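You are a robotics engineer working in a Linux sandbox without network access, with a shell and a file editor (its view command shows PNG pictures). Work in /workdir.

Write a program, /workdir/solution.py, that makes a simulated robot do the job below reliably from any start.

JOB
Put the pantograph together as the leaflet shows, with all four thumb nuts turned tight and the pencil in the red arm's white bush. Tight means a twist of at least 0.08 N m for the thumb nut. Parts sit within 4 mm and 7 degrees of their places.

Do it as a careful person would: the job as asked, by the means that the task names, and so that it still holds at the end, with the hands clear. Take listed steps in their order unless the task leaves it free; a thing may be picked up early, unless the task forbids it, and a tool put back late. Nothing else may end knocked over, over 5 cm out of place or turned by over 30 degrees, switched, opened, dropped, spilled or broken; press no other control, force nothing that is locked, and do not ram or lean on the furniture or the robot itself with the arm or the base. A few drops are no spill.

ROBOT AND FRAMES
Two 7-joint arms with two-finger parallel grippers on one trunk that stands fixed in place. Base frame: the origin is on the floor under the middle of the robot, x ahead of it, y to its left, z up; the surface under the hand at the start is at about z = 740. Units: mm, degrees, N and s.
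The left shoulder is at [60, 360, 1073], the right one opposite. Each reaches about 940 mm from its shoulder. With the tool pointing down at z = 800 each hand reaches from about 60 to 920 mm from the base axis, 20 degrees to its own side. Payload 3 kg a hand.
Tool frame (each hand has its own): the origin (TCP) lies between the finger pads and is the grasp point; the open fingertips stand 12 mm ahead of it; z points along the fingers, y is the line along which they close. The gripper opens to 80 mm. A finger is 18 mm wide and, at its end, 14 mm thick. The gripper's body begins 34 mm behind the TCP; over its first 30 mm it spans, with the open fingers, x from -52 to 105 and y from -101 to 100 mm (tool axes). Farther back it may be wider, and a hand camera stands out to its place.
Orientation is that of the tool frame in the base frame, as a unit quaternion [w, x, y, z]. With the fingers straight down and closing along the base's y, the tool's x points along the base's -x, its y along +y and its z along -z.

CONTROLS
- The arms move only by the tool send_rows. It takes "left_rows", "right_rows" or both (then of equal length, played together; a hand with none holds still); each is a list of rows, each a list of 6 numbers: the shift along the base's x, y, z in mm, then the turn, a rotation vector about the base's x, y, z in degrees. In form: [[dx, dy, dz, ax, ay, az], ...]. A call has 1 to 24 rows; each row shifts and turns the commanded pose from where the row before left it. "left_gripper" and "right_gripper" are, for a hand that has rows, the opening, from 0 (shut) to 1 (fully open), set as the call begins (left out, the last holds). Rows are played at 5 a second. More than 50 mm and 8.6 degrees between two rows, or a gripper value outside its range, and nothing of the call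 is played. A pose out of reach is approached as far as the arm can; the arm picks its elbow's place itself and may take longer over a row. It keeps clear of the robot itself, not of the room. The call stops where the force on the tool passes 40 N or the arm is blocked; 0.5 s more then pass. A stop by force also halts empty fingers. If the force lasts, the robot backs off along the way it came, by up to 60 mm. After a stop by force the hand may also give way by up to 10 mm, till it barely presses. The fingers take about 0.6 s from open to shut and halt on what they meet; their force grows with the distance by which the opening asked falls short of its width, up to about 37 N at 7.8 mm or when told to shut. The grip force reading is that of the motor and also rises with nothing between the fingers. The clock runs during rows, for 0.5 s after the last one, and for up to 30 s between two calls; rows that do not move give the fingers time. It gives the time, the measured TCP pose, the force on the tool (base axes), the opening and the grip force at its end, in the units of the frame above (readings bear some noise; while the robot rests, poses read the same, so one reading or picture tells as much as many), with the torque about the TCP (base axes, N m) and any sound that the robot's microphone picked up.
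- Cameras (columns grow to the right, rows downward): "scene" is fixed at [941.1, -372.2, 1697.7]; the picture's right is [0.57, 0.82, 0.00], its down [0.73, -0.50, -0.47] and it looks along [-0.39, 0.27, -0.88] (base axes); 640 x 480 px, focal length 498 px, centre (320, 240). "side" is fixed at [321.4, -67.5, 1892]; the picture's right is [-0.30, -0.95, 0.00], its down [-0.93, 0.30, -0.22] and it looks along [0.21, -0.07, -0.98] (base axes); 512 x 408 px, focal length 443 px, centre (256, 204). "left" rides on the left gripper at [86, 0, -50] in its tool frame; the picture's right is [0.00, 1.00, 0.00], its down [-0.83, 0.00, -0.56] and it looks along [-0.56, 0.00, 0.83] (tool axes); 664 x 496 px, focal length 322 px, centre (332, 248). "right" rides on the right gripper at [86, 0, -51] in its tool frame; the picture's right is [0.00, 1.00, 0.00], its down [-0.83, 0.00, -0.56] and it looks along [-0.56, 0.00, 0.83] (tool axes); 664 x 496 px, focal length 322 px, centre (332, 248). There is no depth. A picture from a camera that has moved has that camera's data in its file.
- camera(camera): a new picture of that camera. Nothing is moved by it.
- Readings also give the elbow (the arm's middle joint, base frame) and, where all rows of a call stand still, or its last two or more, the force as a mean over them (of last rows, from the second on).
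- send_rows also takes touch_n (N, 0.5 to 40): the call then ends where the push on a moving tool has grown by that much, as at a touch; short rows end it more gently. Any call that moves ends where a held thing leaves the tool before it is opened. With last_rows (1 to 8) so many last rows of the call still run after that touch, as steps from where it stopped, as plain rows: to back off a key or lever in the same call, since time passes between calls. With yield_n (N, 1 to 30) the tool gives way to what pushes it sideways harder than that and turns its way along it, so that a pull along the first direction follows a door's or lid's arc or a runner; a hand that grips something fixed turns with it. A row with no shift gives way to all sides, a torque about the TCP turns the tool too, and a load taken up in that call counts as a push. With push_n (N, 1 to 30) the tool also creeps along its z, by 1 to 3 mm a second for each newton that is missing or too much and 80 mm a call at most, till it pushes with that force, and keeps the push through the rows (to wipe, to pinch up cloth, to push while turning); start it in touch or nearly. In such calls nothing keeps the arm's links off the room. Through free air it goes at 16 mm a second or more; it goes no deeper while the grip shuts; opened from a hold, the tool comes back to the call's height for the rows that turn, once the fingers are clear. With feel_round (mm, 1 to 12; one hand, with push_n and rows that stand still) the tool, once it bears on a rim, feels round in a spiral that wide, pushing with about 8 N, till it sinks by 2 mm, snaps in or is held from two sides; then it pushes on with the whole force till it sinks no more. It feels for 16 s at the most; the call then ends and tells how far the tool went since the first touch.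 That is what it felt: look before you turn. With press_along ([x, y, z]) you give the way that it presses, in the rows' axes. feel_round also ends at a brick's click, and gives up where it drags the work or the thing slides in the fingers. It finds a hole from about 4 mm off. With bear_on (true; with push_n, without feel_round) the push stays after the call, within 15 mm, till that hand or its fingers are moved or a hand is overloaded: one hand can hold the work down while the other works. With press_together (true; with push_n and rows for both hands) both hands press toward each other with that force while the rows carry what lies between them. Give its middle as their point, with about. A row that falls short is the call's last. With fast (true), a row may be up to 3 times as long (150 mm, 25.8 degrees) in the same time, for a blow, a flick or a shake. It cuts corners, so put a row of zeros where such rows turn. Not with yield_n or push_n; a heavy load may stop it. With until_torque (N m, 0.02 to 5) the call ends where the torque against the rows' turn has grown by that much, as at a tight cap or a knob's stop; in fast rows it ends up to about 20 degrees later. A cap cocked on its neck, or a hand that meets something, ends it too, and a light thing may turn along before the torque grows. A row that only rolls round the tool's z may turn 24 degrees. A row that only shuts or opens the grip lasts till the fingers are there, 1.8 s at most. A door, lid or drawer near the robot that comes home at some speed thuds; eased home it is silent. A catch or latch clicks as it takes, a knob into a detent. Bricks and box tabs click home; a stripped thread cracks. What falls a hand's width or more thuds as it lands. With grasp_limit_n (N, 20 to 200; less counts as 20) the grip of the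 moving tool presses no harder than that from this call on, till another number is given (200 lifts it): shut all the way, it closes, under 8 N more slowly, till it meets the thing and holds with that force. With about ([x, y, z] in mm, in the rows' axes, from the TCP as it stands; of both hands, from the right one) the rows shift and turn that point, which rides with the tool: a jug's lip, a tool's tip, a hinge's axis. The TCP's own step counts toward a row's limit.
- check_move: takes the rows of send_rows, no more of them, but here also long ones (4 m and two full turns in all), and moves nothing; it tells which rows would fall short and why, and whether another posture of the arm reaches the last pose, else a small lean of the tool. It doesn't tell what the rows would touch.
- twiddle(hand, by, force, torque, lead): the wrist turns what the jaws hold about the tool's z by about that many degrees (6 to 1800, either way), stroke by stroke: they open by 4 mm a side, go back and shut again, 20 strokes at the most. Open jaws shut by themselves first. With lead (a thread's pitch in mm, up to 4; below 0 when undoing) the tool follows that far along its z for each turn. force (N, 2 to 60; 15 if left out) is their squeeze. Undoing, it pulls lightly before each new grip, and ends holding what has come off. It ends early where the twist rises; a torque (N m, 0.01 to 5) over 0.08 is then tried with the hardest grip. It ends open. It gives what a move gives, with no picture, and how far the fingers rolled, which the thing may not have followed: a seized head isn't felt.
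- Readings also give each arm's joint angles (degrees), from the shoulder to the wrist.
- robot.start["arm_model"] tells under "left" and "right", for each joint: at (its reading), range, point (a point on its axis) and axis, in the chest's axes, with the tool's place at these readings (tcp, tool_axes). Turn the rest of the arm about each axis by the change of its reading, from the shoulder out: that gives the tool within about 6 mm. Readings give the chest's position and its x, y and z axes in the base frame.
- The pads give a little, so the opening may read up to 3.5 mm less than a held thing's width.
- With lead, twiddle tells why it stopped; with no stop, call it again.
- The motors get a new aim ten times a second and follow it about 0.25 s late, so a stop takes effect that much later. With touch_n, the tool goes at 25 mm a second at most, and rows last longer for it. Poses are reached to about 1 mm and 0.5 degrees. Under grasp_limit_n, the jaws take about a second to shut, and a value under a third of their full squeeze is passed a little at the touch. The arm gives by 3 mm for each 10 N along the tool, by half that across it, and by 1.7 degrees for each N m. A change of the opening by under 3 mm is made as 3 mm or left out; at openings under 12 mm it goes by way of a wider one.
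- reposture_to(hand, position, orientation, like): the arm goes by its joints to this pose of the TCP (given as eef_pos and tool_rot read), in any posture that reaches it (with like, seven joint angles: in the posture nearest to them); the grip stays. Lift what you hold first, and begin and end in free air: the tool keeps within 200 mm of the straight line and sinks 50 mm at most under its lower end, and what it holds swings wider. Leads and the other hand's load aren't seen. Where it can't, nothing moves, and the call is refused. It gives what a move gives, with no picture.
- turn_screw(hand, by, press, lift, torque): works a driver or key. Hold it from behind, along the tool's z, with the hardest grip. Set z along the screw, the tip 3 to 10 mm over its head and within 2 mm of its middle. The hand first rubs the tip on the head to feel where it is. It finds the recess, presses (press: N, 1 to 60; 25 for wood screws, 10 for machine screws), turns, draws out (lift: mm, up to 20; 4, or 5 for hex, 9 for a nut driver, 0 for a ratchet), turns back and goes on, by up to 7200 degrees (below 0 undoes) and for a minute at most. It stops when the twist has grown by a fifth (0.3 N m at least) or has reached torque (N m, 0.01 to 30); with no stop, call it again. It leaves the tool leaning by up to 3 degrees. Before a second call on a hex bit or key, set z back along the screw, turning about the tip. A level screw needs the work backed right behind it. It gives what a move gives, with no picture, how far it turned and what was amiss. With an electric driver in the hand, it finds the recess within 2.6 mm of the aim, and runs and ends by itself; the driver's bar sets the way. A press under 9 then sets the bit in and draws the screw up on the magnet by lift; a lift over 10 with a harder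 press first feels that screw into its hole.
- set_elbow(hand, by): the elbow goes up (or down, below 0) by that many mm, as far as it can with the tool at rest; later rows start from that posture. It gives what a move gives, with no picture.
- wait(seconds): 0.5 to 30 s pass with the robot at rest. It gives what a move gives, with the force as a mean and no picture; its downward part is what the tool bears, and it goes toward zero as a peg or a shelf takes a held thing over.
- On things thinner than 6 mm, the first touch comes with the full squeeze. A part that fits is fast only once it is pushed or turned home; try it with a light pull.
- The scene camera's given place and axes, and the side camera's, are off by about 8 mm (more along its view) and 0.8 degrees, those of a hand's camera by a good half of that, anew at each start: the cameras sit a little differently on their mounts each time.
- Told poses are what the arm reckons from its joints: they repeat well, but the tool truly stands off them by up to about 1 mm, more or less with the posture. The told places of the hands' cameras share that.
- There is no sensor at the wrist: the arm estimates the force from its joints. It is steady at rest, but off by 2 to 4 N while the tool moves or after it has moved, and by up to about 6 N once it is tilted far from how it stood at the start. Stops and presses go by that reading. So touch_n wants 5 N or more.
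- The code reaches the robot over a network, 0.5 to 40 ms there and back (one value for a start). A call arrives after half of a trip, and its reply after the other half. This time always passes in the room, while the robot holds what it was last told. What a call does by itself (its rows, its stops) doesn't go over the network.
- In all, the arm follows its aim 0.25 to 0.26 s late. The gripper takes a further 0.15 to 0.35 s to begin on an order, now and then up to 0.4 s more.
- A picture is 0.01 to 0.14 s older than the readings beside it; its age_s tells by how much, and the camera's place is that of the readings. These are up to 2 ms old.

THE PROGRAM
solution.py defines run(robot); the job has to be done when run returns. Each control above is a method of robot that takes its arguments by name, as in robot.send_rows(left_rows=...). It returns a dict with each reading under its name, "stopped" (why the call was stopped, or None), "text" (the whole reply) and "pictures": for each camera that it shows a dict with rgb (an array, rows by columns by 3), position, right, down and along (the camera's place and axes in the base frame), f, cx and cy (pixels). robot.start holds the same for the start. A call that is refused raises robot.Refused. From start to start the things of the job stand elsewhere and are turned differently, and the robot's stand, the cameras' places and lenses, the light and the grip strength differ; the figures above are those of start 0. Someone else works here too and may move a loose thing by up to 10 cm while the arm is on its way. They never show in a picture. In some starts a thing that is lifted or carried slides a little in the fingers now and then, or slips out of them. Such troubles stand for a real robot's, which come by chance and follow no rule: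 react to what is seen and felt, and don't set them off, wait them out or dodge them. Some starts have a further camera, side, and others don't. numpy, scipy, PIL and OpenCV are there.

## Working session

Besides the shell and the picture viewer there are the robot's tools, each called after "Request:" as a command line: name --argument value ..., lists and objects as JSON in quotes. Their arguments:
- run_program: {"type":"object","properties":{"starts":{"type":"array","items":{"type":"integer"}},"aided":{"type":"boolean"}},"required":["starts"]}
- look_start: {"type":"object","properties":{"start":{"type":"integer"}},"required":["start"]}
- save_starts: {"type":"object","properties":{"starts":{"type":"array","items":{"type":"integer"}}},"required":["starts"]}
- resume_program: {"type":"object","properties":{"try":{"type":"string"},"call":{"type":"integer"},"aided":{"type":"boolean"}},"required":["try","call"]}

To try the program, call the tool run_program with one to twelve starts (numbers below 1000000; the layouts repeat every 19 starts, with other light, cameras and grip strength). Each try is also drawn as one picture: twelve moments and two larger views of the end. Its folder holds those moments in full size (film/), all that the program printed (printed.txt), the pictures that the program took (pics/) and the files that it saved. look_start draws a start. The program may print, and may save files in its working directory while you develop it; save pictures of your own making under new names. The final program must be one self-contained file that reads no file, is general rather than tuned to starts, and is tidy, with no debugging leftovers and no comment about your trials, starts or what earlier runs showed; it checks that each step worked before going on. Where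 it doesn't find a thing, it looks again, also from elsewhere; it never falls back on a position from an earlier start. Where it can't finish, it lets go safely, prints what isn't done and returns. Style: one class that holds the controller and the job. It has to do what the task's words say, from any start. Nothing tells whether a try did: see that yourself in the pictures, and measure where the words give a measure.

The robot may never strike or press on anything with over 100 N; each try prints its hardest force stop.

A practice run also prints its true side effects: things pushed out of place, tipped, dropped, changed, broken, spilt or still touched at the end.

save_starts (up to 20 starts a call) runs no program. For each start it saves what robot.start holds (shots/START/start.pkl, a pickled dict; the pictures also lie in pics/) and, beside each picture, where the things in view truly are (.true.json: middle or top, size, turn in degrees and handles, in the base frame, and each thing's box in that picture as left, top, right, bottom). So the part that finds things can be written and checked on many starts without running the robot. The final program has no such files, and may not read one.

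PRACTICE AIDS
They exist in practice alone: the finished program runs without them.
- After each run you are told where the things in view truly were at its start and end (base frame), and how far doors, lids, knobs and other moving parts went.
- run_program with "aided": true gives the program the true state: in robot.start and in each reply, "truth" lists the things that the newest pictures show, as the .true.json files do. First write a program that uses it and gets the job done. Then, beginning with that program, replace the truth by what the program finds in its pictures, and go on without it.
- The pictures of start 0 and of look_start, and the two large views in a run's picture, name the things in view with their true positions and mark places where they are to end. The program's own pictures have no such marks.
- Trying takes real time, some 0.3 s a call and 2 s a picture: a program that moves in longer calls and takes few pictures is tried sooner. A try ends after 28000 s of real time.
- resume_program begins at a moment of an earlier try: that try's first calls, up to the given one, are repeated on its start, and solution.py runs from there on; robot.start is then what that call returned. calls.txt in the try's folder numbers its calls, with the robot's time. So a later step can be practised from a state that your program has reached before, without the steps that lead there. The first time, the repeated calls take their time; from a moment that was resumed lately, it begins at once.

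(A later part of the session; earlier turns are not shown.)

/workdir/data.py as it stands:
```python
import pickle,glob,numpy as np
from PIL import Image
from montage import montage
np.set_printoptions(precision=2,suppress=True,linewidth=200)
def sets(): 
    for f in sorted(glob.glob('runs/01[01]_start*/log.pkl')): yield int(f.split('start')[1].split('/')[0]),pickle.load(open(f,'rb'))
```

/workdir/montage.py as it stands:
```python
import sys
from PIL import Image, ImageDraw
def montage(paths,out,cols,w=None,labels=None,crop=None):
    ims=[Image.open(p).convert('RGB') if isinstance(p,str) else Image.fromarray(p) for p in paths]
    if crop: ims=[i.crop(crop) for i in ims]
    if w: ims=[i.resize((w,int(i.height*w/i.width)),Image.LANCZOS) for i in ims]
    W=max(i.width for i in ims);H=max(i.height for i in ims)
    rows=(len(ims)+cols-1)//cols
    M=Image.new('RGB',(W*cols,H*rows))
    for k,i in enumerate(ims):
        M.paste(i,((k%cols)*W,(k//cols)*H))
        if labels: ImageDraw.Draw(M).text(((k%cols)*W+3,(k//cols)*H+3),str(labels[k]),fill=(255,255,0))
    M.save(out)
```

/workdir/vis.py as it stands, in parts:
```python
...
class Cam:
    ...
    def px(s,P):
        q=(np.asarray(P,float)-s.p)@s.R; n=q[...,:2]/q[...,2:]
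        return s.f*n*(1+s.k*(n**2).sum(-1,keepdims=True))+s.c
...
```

View /workdir/start0/pics/000_scene.png

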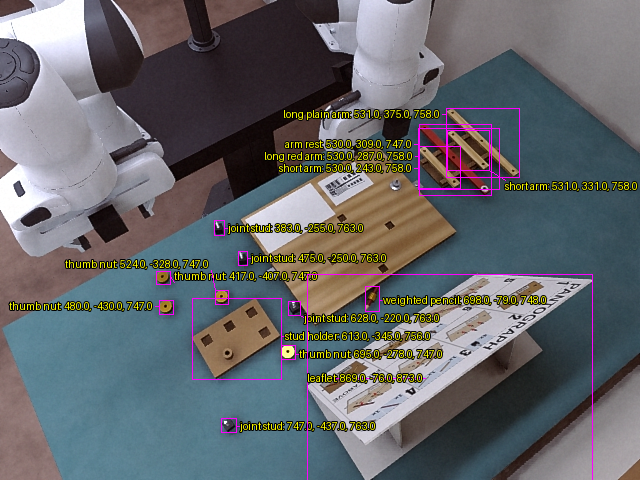

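```bash
cd /workdir && cat > /tmp/a.py <<'E'
import sys; sys.path.insert(0,'/workdir')
from data import *
S=dict(sets())
for s,D in S.items(): print(s,D['T'],[(l['hand'][0],l['tag'][0]) for l in D['log']].__len__())
ims=[l['pic']['rgb'] for s in (27,20) for l in S[s]['log'] if l['tag']=='survey']
montage(ims,'view/m.png',4,498)
E
python /tmp/a.py
```

```text
21 [613. 130. 754.] 26
27 [613.  80. 754.] 26
19 [513. -20. 754.] 25
20 [413. 180. 754.] 23
22 [413.  80. 754.] 21
23 [463. -20. 754.] 24
24 [463.  30. 754.] 23
25 [613. -20. 754.] 26
30 [463. 130. 754.] 25
32 [513. -20. 754.] 26
34 [463. -20. 754.] 23
36 [413. 180. 754.] 25
```

View /workdir/view/m.png

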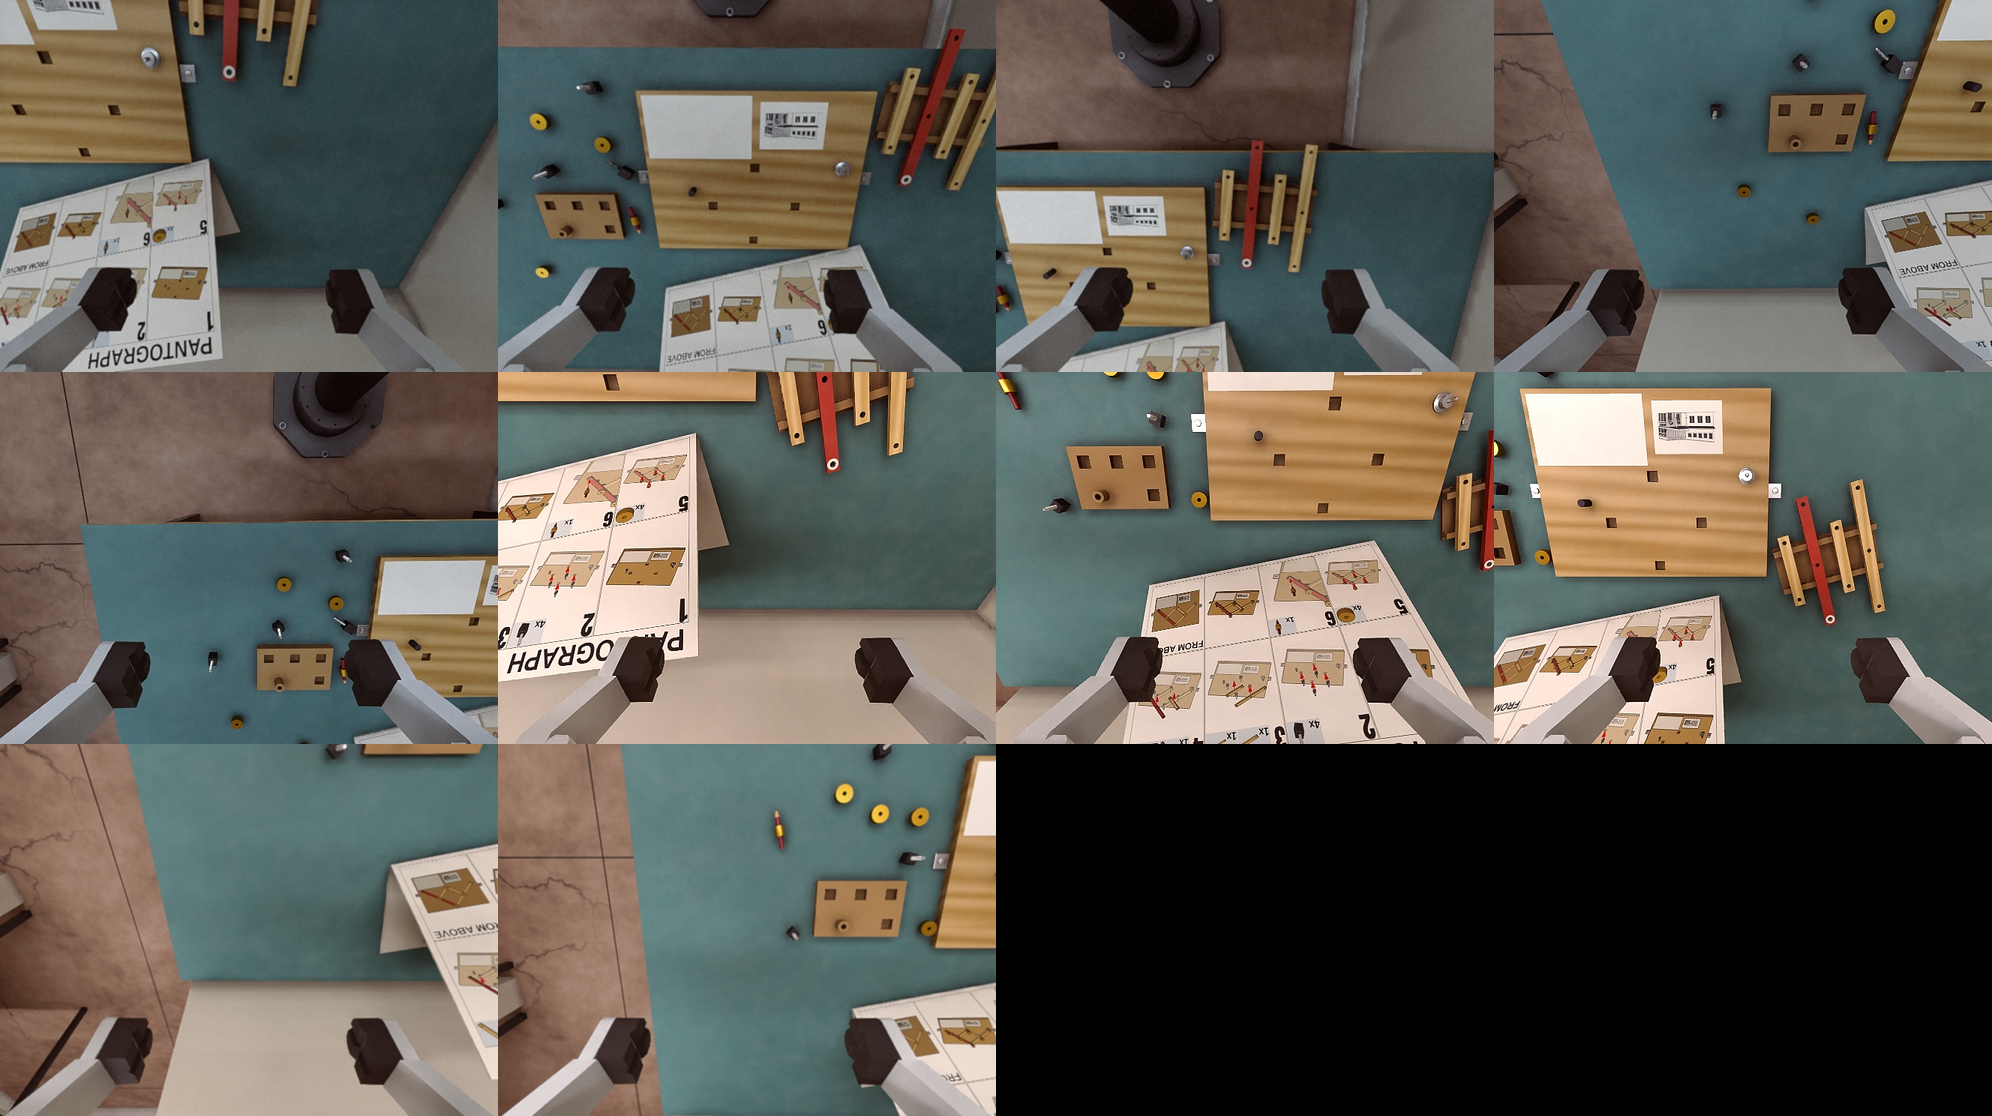

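```bash
cd /workdir && cat > /tmp/a.py <<'E'
import sys; sys.path.insert(0,'/workdir')
from data import *
S=dict(sets())
ims=[l['pic']['rgb'] for s in (27,) for l in S[s]['log'] if l['tag']=='close']
ims+=[l['pic']['rgb'] for s in (34,) for l in S[s]['log'] if l['tag']=='close'][3:]
montage(ims[:20],'view/m.png',5,400)
E
python /tmp/a.py
```

```text
(no output)
```

View /workdir/view/m.png

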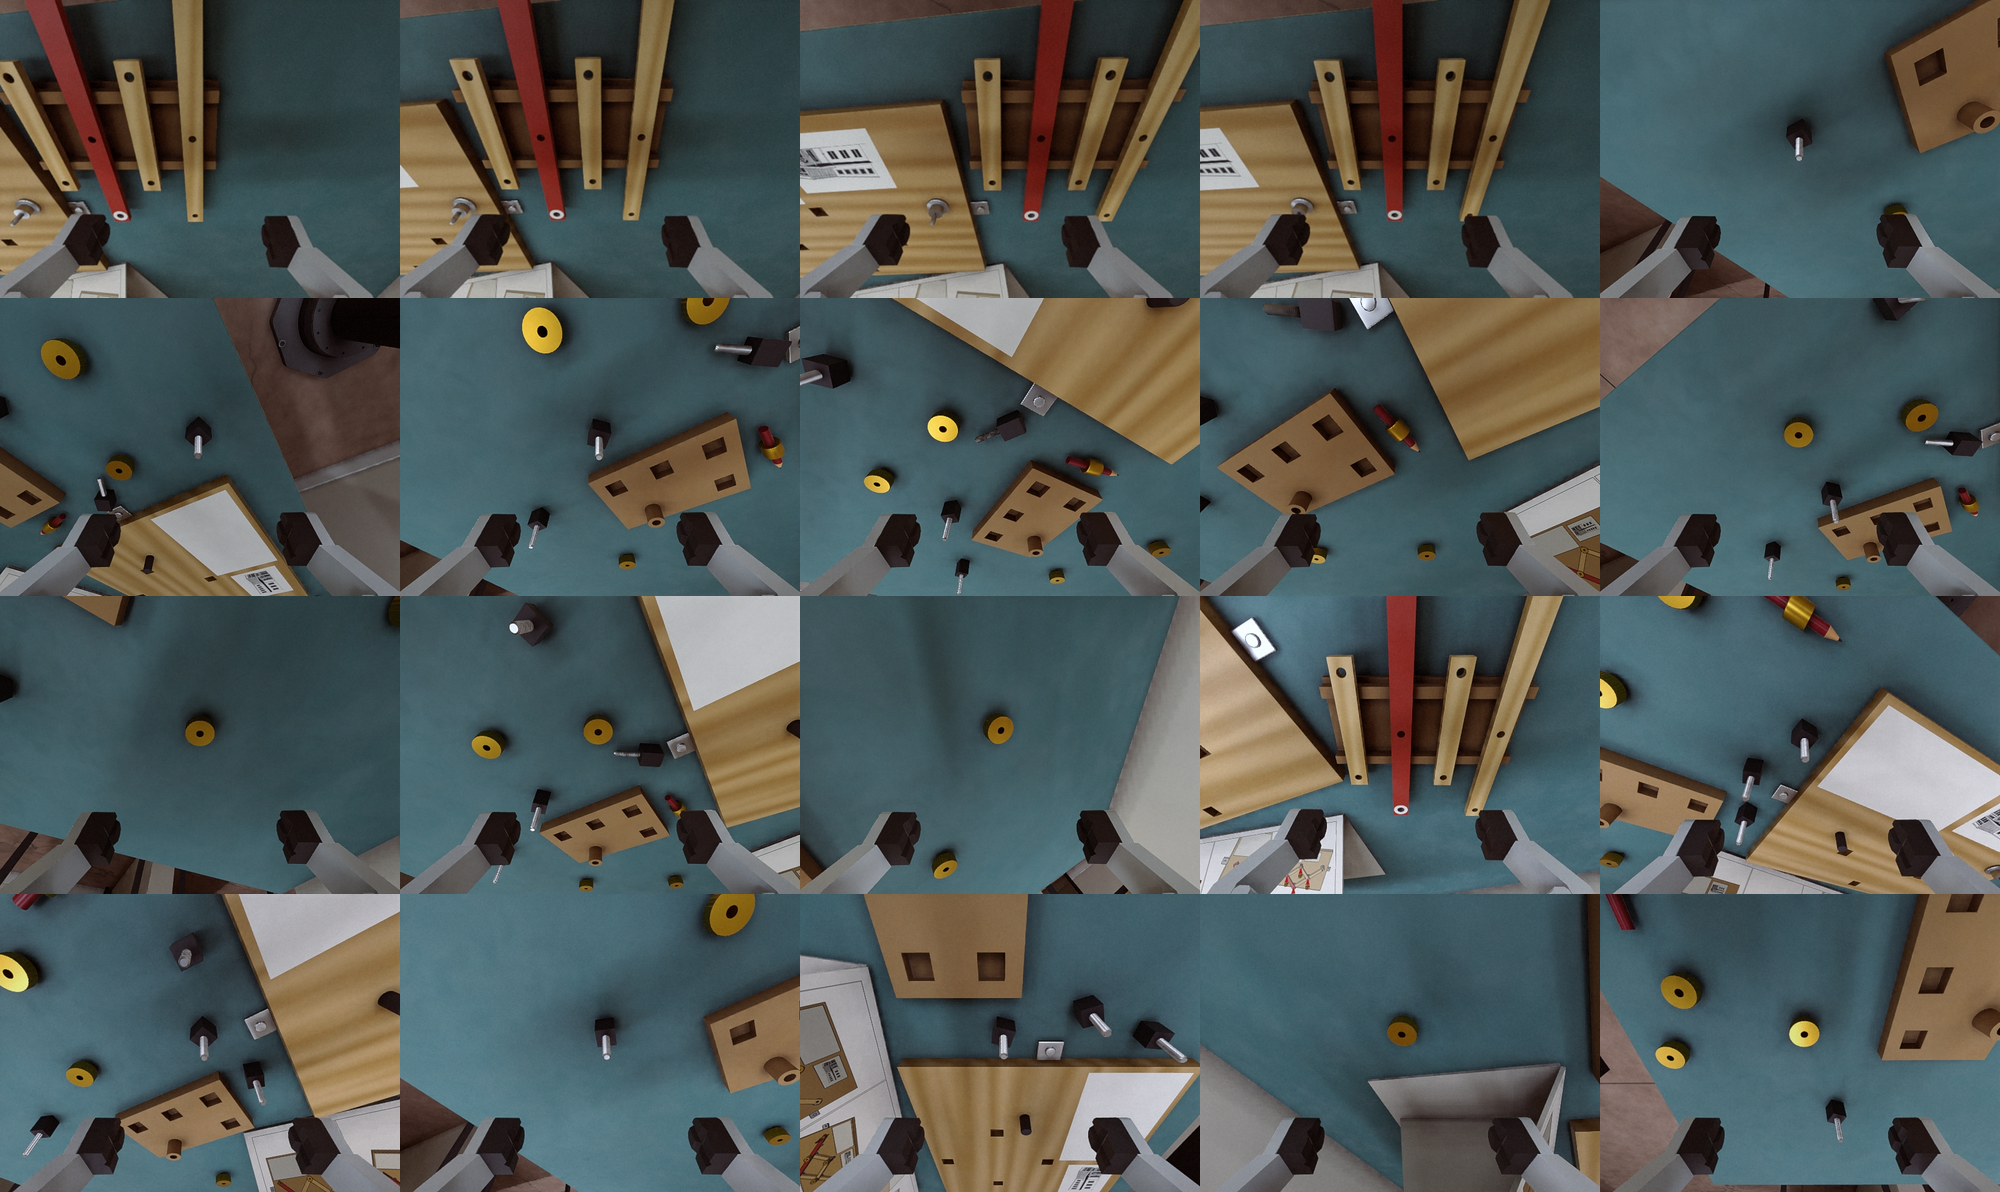

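```bash
cd /workdir && cut -c1-330 runs/007_start0/printed.txt | head -40; ls runs; tail -20 runs/007_start0/calls.txt | cut -c1-200
```

```text
grip [ 417.4 -407.   754.7] [0.11 0.46 0.23] F [1.0, -1.3, -0.2] T [0.1, 0.1, 0.09] o 23.2 37.2 t 165.1 
over [587.1 -93.8 810. ] [-0.23  0.23  0.  ] F [1.7, -0.3, 0.1] T [-0.06, 0.03, 0.1] o 23.2 37.2 t 170.1 
 touch [586.5 -94.3 801.7] [-0.23  0.23  0.  ] F [2.1, -1.4, 0.4] T [0.07, 0.14, 0.19] o 23.2 36.7 t 173.1 row 12 (right hand): TOUCH's li
 tw [587.1 -94.2 799.8] [   0.13    0.94 -110.61] F [2.1, -1.5, 0.7] T [0.01, 0.25, 0.08] o 37.5 0.0 t 236.4 
 | fingers rolled: 1010.0 strokes: 7 ['stopped', 'text', 'time_s', 'chest position', 'chest axes', 'fingers rolled', 'strokes', 'pictures']
 tw [587.4 -94.7 798.4] [   0.54    1.62 -111.69] F [1.9, -0.7, -0.5] T [-0.02, 0.16, 0.0] o 37.5 0.0 t 298.3 
 | fingers rolled: 900.0 strokes: 6 
 tw [586.9 -95.3 797.9] [ 1.51  0.12 30.49] F [2.5, -0.5, 0.7] T [0.23, 0.24, 0.2] o 37.5 0.1 t 335.5 the twist at the wrist rose to the torque asked for
 | fingers rolled: 253.0 strokes: 4 stopped: the twist at the wrist rose to the torque asked for 
 tw [586.8 -95.4 797.7] [ 1.38  0.   20.87] F [0.9, -1.0, 0.5] T [0.25, 0.02, 0.15] o 37.3 0.1 t 348.4 the twist at the wrist rose to the torque asked for
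 | fingers rolled: 2.0 strokes: 2 stopped: the twist at the wrist rose to the torque asked for 
grip [ 480.1 -429.3  755.3] [ 0.    0.   -0.34] F [2.5, -0.9, 1.6] T [0.19, 0.19, 0.19] o 24.0 36.8 t 356.0 
over [514.  -18.8 810.1] [-0.23  0.23 -0.34] F [2.3, -0.5, 0.2] T [0.08, 0.29, 0.07] o 24.0 36.7 t 361.4 
 feel [513.9 -18.6 801.4] [-0.23  0.23 -1.15] F [0.4, -5.2, 7.3] T [0.01, -0.05, 0.03] o 24.0 36.9 t 379.1 
 | the right tool went since the first touch: [-0.4, 0.5, -0.3]
 tw [512.6 -18.6 800.6] [   0.26   -0.39 -100.14] F [1.1, -0.9, 0.7] T [0.08, 0.19, -0.1] o 38.3 0.0 t 443.6 
 | fingers rolled: 1000.0 strokes: 7 ['stopped', 'text', 'time_s', 'chest position', 'chest axes', 'fingers rolled', 'strokes', 'pictures']
 tw [513.7 -19.5 797.1] [   0.65    0.39 -101.03] F [2.1, -1.5, -1.1] T [0.19, 0.11, 0.02] o 37.5 0.1 t 506.2 
 | fingers rolled: 900.0 strokes: 6 
 tw [513.7 -19.4 797. ] [ 0.69 -0.23 14.7 ] F [1.2, -1.1, 0.4] T [0.14, 0.02, -0.08] o 37.5 0.1 t 543.6 the twist at the wrist rose to the torque asked for
 | fingers rolled: 279.0 strokes: 4 stopped: the twist at the wrist rose to the torque asked for 
 tw [513.6 -19.1 797. ] [ 0.69 -0.23  8.26] F [2.0, -1.4, 2.0] T [0.03, 0.04, 0.11] o 37.0 0.2 t 556.4 the twist at the wrist rose to the torque asked for
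 | fingers rolled: 2.0 strokes: 2 stopped: the twist at the wrist rose to the torque asked for 
002_start0
003_start0
004_start0
005_start0
006_start0
007_start0
008_start0
009_start1
010_start21
010_start27
011_start19
011_start20
011_start22
011_start23
011_start24
011_start25
011_start30
011_start32
011_start34
011_start36
012_start17
133 354.8 s send_rows
134 354.9 s camera
135 356.0 s send_rows
136 357.3 s send_rows
137 359.8 s send_rows
138 360.7 s send_rows
139 361.4 s send_rows
140 361.4 s camera
141 379.1 s send_rows
142 379.1 s camera
143 443.6 s twiddle
144 443.6 s camera
145 506.2 s twiddle
146 506.2 s camera
147 543.6 s twiddle
148 543.6 s camera
149 556.4 s twiddle
150 556.4 s camera
151 557.6 s send_rows
152 558.7 s send_rows
```

```bash
cd /workdir && cat > /tmp/a.py <<'E'
import sys; sys.path.insert(0,'/workdir')
from data import *
from vis import *
S=dict(sets())
def ab(c): l=np.log(np.asarray(c,float)+4); return np.array([l[0]-l[1],l[1]-l[2],l[1]])
for s,D in S.items():
  T=D['T']
  for h in ('left','right'):
    out={}
    for l in D['log']:
        if l['hand']!=h: continue
        cam=Cam(l['pic']); im=cv2.GaussianBlur(cam.rgb,(0,0),1)
        def add(k,P):
            u=cam.px(np.array(P,float))
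            if 5<u[0]<659 and 5<u[1]<330: out.setdefault(k,[]).append(ab(im[int(u[1]),int(u[0])]))
        add('paper',T+[-70,-90,0]); add('wood',T+[70,0,0]); add('wood',T+[120,-120,0]); add('wood',T+[20,70,0])
        L=np.log(im+4.); m=(L[...,0]-L[...,1]<-.12)&(im[...,1]>25)
        if m.mean()>.05: out.setdefault('table',[]).append(ab(np.median(im[m],0)))
        out.setdefault('fing',[]).append(ab(im[465,100]))
    o={k:np.median(v,0) for k,v in out.items()}
    print(s,h[0],'paper',o['paper'],'table-p',o['table']-o['paper'],'wood-p',o['wood']-o['paper'],'fing-p',o['fing']-o['paper'],'tab sd',np.std(out['table'],0))
E
python /tmp/a.py
```

```text
21 l paper [0.05 0.05 5.4 ] table-p [-0.3  -0.02 -0.91] wood-p [ 0.21  0.46 -0.54] fing-p [-0.01 -0.01 -0.34] tab sd [0.01 0.01 0.07]
21 r paper [0.04 0.04 5.38] table-p [-0.31 -0.04 -0.73] wood-p [ 0.22  0.46 -0.51] fing-p [ 0.06  0.04 -0.77] tab sd [0.02 0.01 0.12]
27 l paper [-0.01 -0.    5.18] table-p [-0.31 -0.04 -0.92] wood-p [ 0.21  0.43 -0.47] fing-p [ 0.04  0.03 -0.64] tab sd [0.01 0.01 0.1 ]
27 r paper [-0.01 -0.02  5.28] table-p [-0.32 -0.05 -0.76] wood-p [ 0.22  0.47 -0.58] fing-p [ 0.03  0.03 -0.72] tab sd [0.02 0.   0.08]
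19 l paper [ 0.01 -0.02  5.49] table-p [-0.32 -0.03 -0.79] wood-p [ 0.22  0.42 -0.6 ] fing-p [-0.01  0.   -0.49] tab sd [0.02 0.01 0.11]
19 r paper [ 0.02 -0.    5.53] table-p [-0.34 -0.04 -0.65] wood-p [ 0.19  0.38 -0.44] fing-p [ 0.06  0.04 -0.89] tab sd [0.01 0.   0.09]
20 l paper [0.07 0.04 5.48] table-p [-0.3  -0.01 -0.87] wood-p [ 0.22  0.43 -0.51] fing-p [ 0.03  0.04 -0.72] tab sd [0.01 0.01 0.11]
20 r paper [0.07 0.05 5.3 ] table-p [-0.33 -0.03 -0.65] wood-p [ 0.19  0.46 -0.39] fing-p [-0.01  0.   -0.41] tab sd [0.02 0.01 0.08]
22 l paper [0.05 0.   5.3 ] table-p [-0.29 -0.04 -0.97] wood-p [ 0.23  0.44 -0.63] fing-p [ 0.07  0.04 -0.88] tab sd [0.01 0.01 0.06]
22 r paper [0.06 0.03 5.16] table-p [-0.31 -0.06 -0.7 ] wood-p [ 0.22  0.42 -0.46] fing-p [ 0.02 -0.02 -0.52] tab sd [0.01 0.01 0.11]
23 l paper [0.07 0.03 5.36] table-p [-0.31 -0.03 -0.87] wood-p [ 0.21  0.42 -0.52] fing-p [ 0.03  0.04 -0.64] tab sd [0.01 0.01 0.08]
23 r paper [ 0.01 -0.01  5.23] table-p [-0.32 -0.05 -0.71] wood-p [ 0.2   0.43 -0.47] fing-p [ 0.01  0.   -0.53] tab sd [0.01 0.01 0.08]
24 l paper [0.02 0.04 5.33] table-p [-0.31  0.01 -0.9 ] wood-p [ 0.2   0.45 -0.52] fing-p [ 0.01  0.03 -0.67] tab sd [0.01 0.01 0.06]
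24 r paper [0.07 0.08 5.36] table-p [-0.33 -0.01 -0.66] wood-p [ 0.2   0.48 -0.48] fing-p [-0.    0.01 -0.47] tab sd [0.01 0.01 0.07]
25 l paper [ 0.01 -0.01  5.37] table-p [-0.32 -0.05 -0.72] wood-p [ 0.19  0.41 -0.4 ] fing-p [ 0.03  0.02 -0.69] tab sd [0.01 0.01 0.07]
25 r paper [ 0.03 -0.    5.33] table-p [-0.31 -0.05 -0.81] wood-p [ 0.21  0.44 -0.52] fing-p [ 0.05  0.   -0.82] tab sd [0.01 0.01 0.08]
30 l paper [0.03 0.01 5.31] table-p [-0.3  -0.03 -0.87] wood-p [ 0.21  0.45 -0.52] fing-p [ 0.05  0.04 -0.76] tab sd [0.01 0.01 0.06]
30 r paper [0.02 0.02 5.26] table-p [-0.32 -0.05 -0.67] wood-p [ 0.2   0.42 -0.43] fing-p [ 0.05 -0.   -0.81] tab sd [0.01 0.01 0.07]
32 l paper [0.   0.06 5.56] table-p [-0.31  0.01 -0.85] wood-p [ 0.23  0.48 -0.67] fing-p [ 0.03  0.07 -0.78] tab sd [0.02 0.01 0.13]
32 r paper [0.05 0.07 5.37] table-p [-0.34 -0.02 -0.66] wood-p [ 0.19  0.45 -0.45] fing-p [ 0.02  0.07 -0.72] tab sd [0.01 0.01 0.08]
34 l paper [-0.03 -0.05  5.47] table-p [-0.32 -0.05 -0.84] wood-p [ 0.19  0.34 -0.49] fing-p [ 0.    0.02 -0.65] tab sd [0.01 0.01 0.1 ]
34 r paper [ 0.   -0.03  5.31] table-p [-0.34 -0.06 -0.69] wood-p [ 0.2   0.39 -0.39] fing-p [ 0.   -0.   -0.62] tab sd [0.01 0.01 0.09]
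36 l paper [0.01 0.01 5.4 ] table-p [-0.33 -0.03 -0.85] wood-p [ 0.19  0.42 -0.54] fing-p [ 0.05  0.03 -0.93] tab sd [0.01 0.01 0.08]
36 r paper [0.01 0.01 5.19] table-p [-0.35 -0.04 -0.65] wood-p [ 0.2   0.45 -0.45] fing-p [ 0.    0.02 -0.54] tab sd [0.01 0.01 0.1 ]
```

```bash
cd /workdir && cat > /tmp/a.py <<'E'
import sys; sys.path.insert(0,'/workdir')
from data import *
L={k:pickle.load(open(glob.glob('runs/%s*/log.pkl'%k)[0],'rb')) for k in ('005','006','007','009')}
for k,v in L.items(): print(k,[(i,l['hand'][0],l['tag']) for i,l in enumerate(v)])
ims=[L['005'][1],L['005'][2],L['006'][1],L['006'][7],L['007'][1],L['009'][-1]]
montage([l['pic']['rgb'] for l in ims],'view/m.png',3,660)
E
python /tmp/a.py
```

```text
005 [(0, 'r', 'pre'), (1, 'r', 'gripped'), (2, 'r', 'held'), (3, 'r', 'over'), (4, 'r', 'in')]
006 [(0, 'l', 'pre'), (1, 'l', 'over'), (2, 'l', 'down'), (3, 'l', 'pre'), (4, 'l', 'over'), (5, 'l', 'down'), (6, 'l', 'pre'), (7, 'l', 'over'), (8, 'l', 'down'), (9, 'l', 'pre'), (10, 'l', 'over'), (11, 'l', 'down'), (12, 'l', 'end')]
007 [(0, 'r', 'pre'), (1, 'r', 'over'), (2, 'r', 'on'), (3, 'r', 'tw'), (4, 'r', 'tw'), (5, 'r', 'tw'), (6, 'r', 'tw'), (7, 'r', 'pre'), (8, 'r', 'over'), (9, 'r', 'on'), (10, 'r', 'tw'), (11, 'r', 'tw'), (12, 'r', 'tw'), (13, 'r', 'tw')]
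009 [(0, 'r', 'pre'), (1, 'r', 'held'), (2, 'l', 'far'), (3, 'l', 'mid'), (4, 'l', 'near'), (5, 'r', 'near'), (6, 'l', 'taken'), (7, 'l', 'up'), (8, 'r', 'hand'), (9, 'r', 'hand'), (10, 'r', 'pen')]
```

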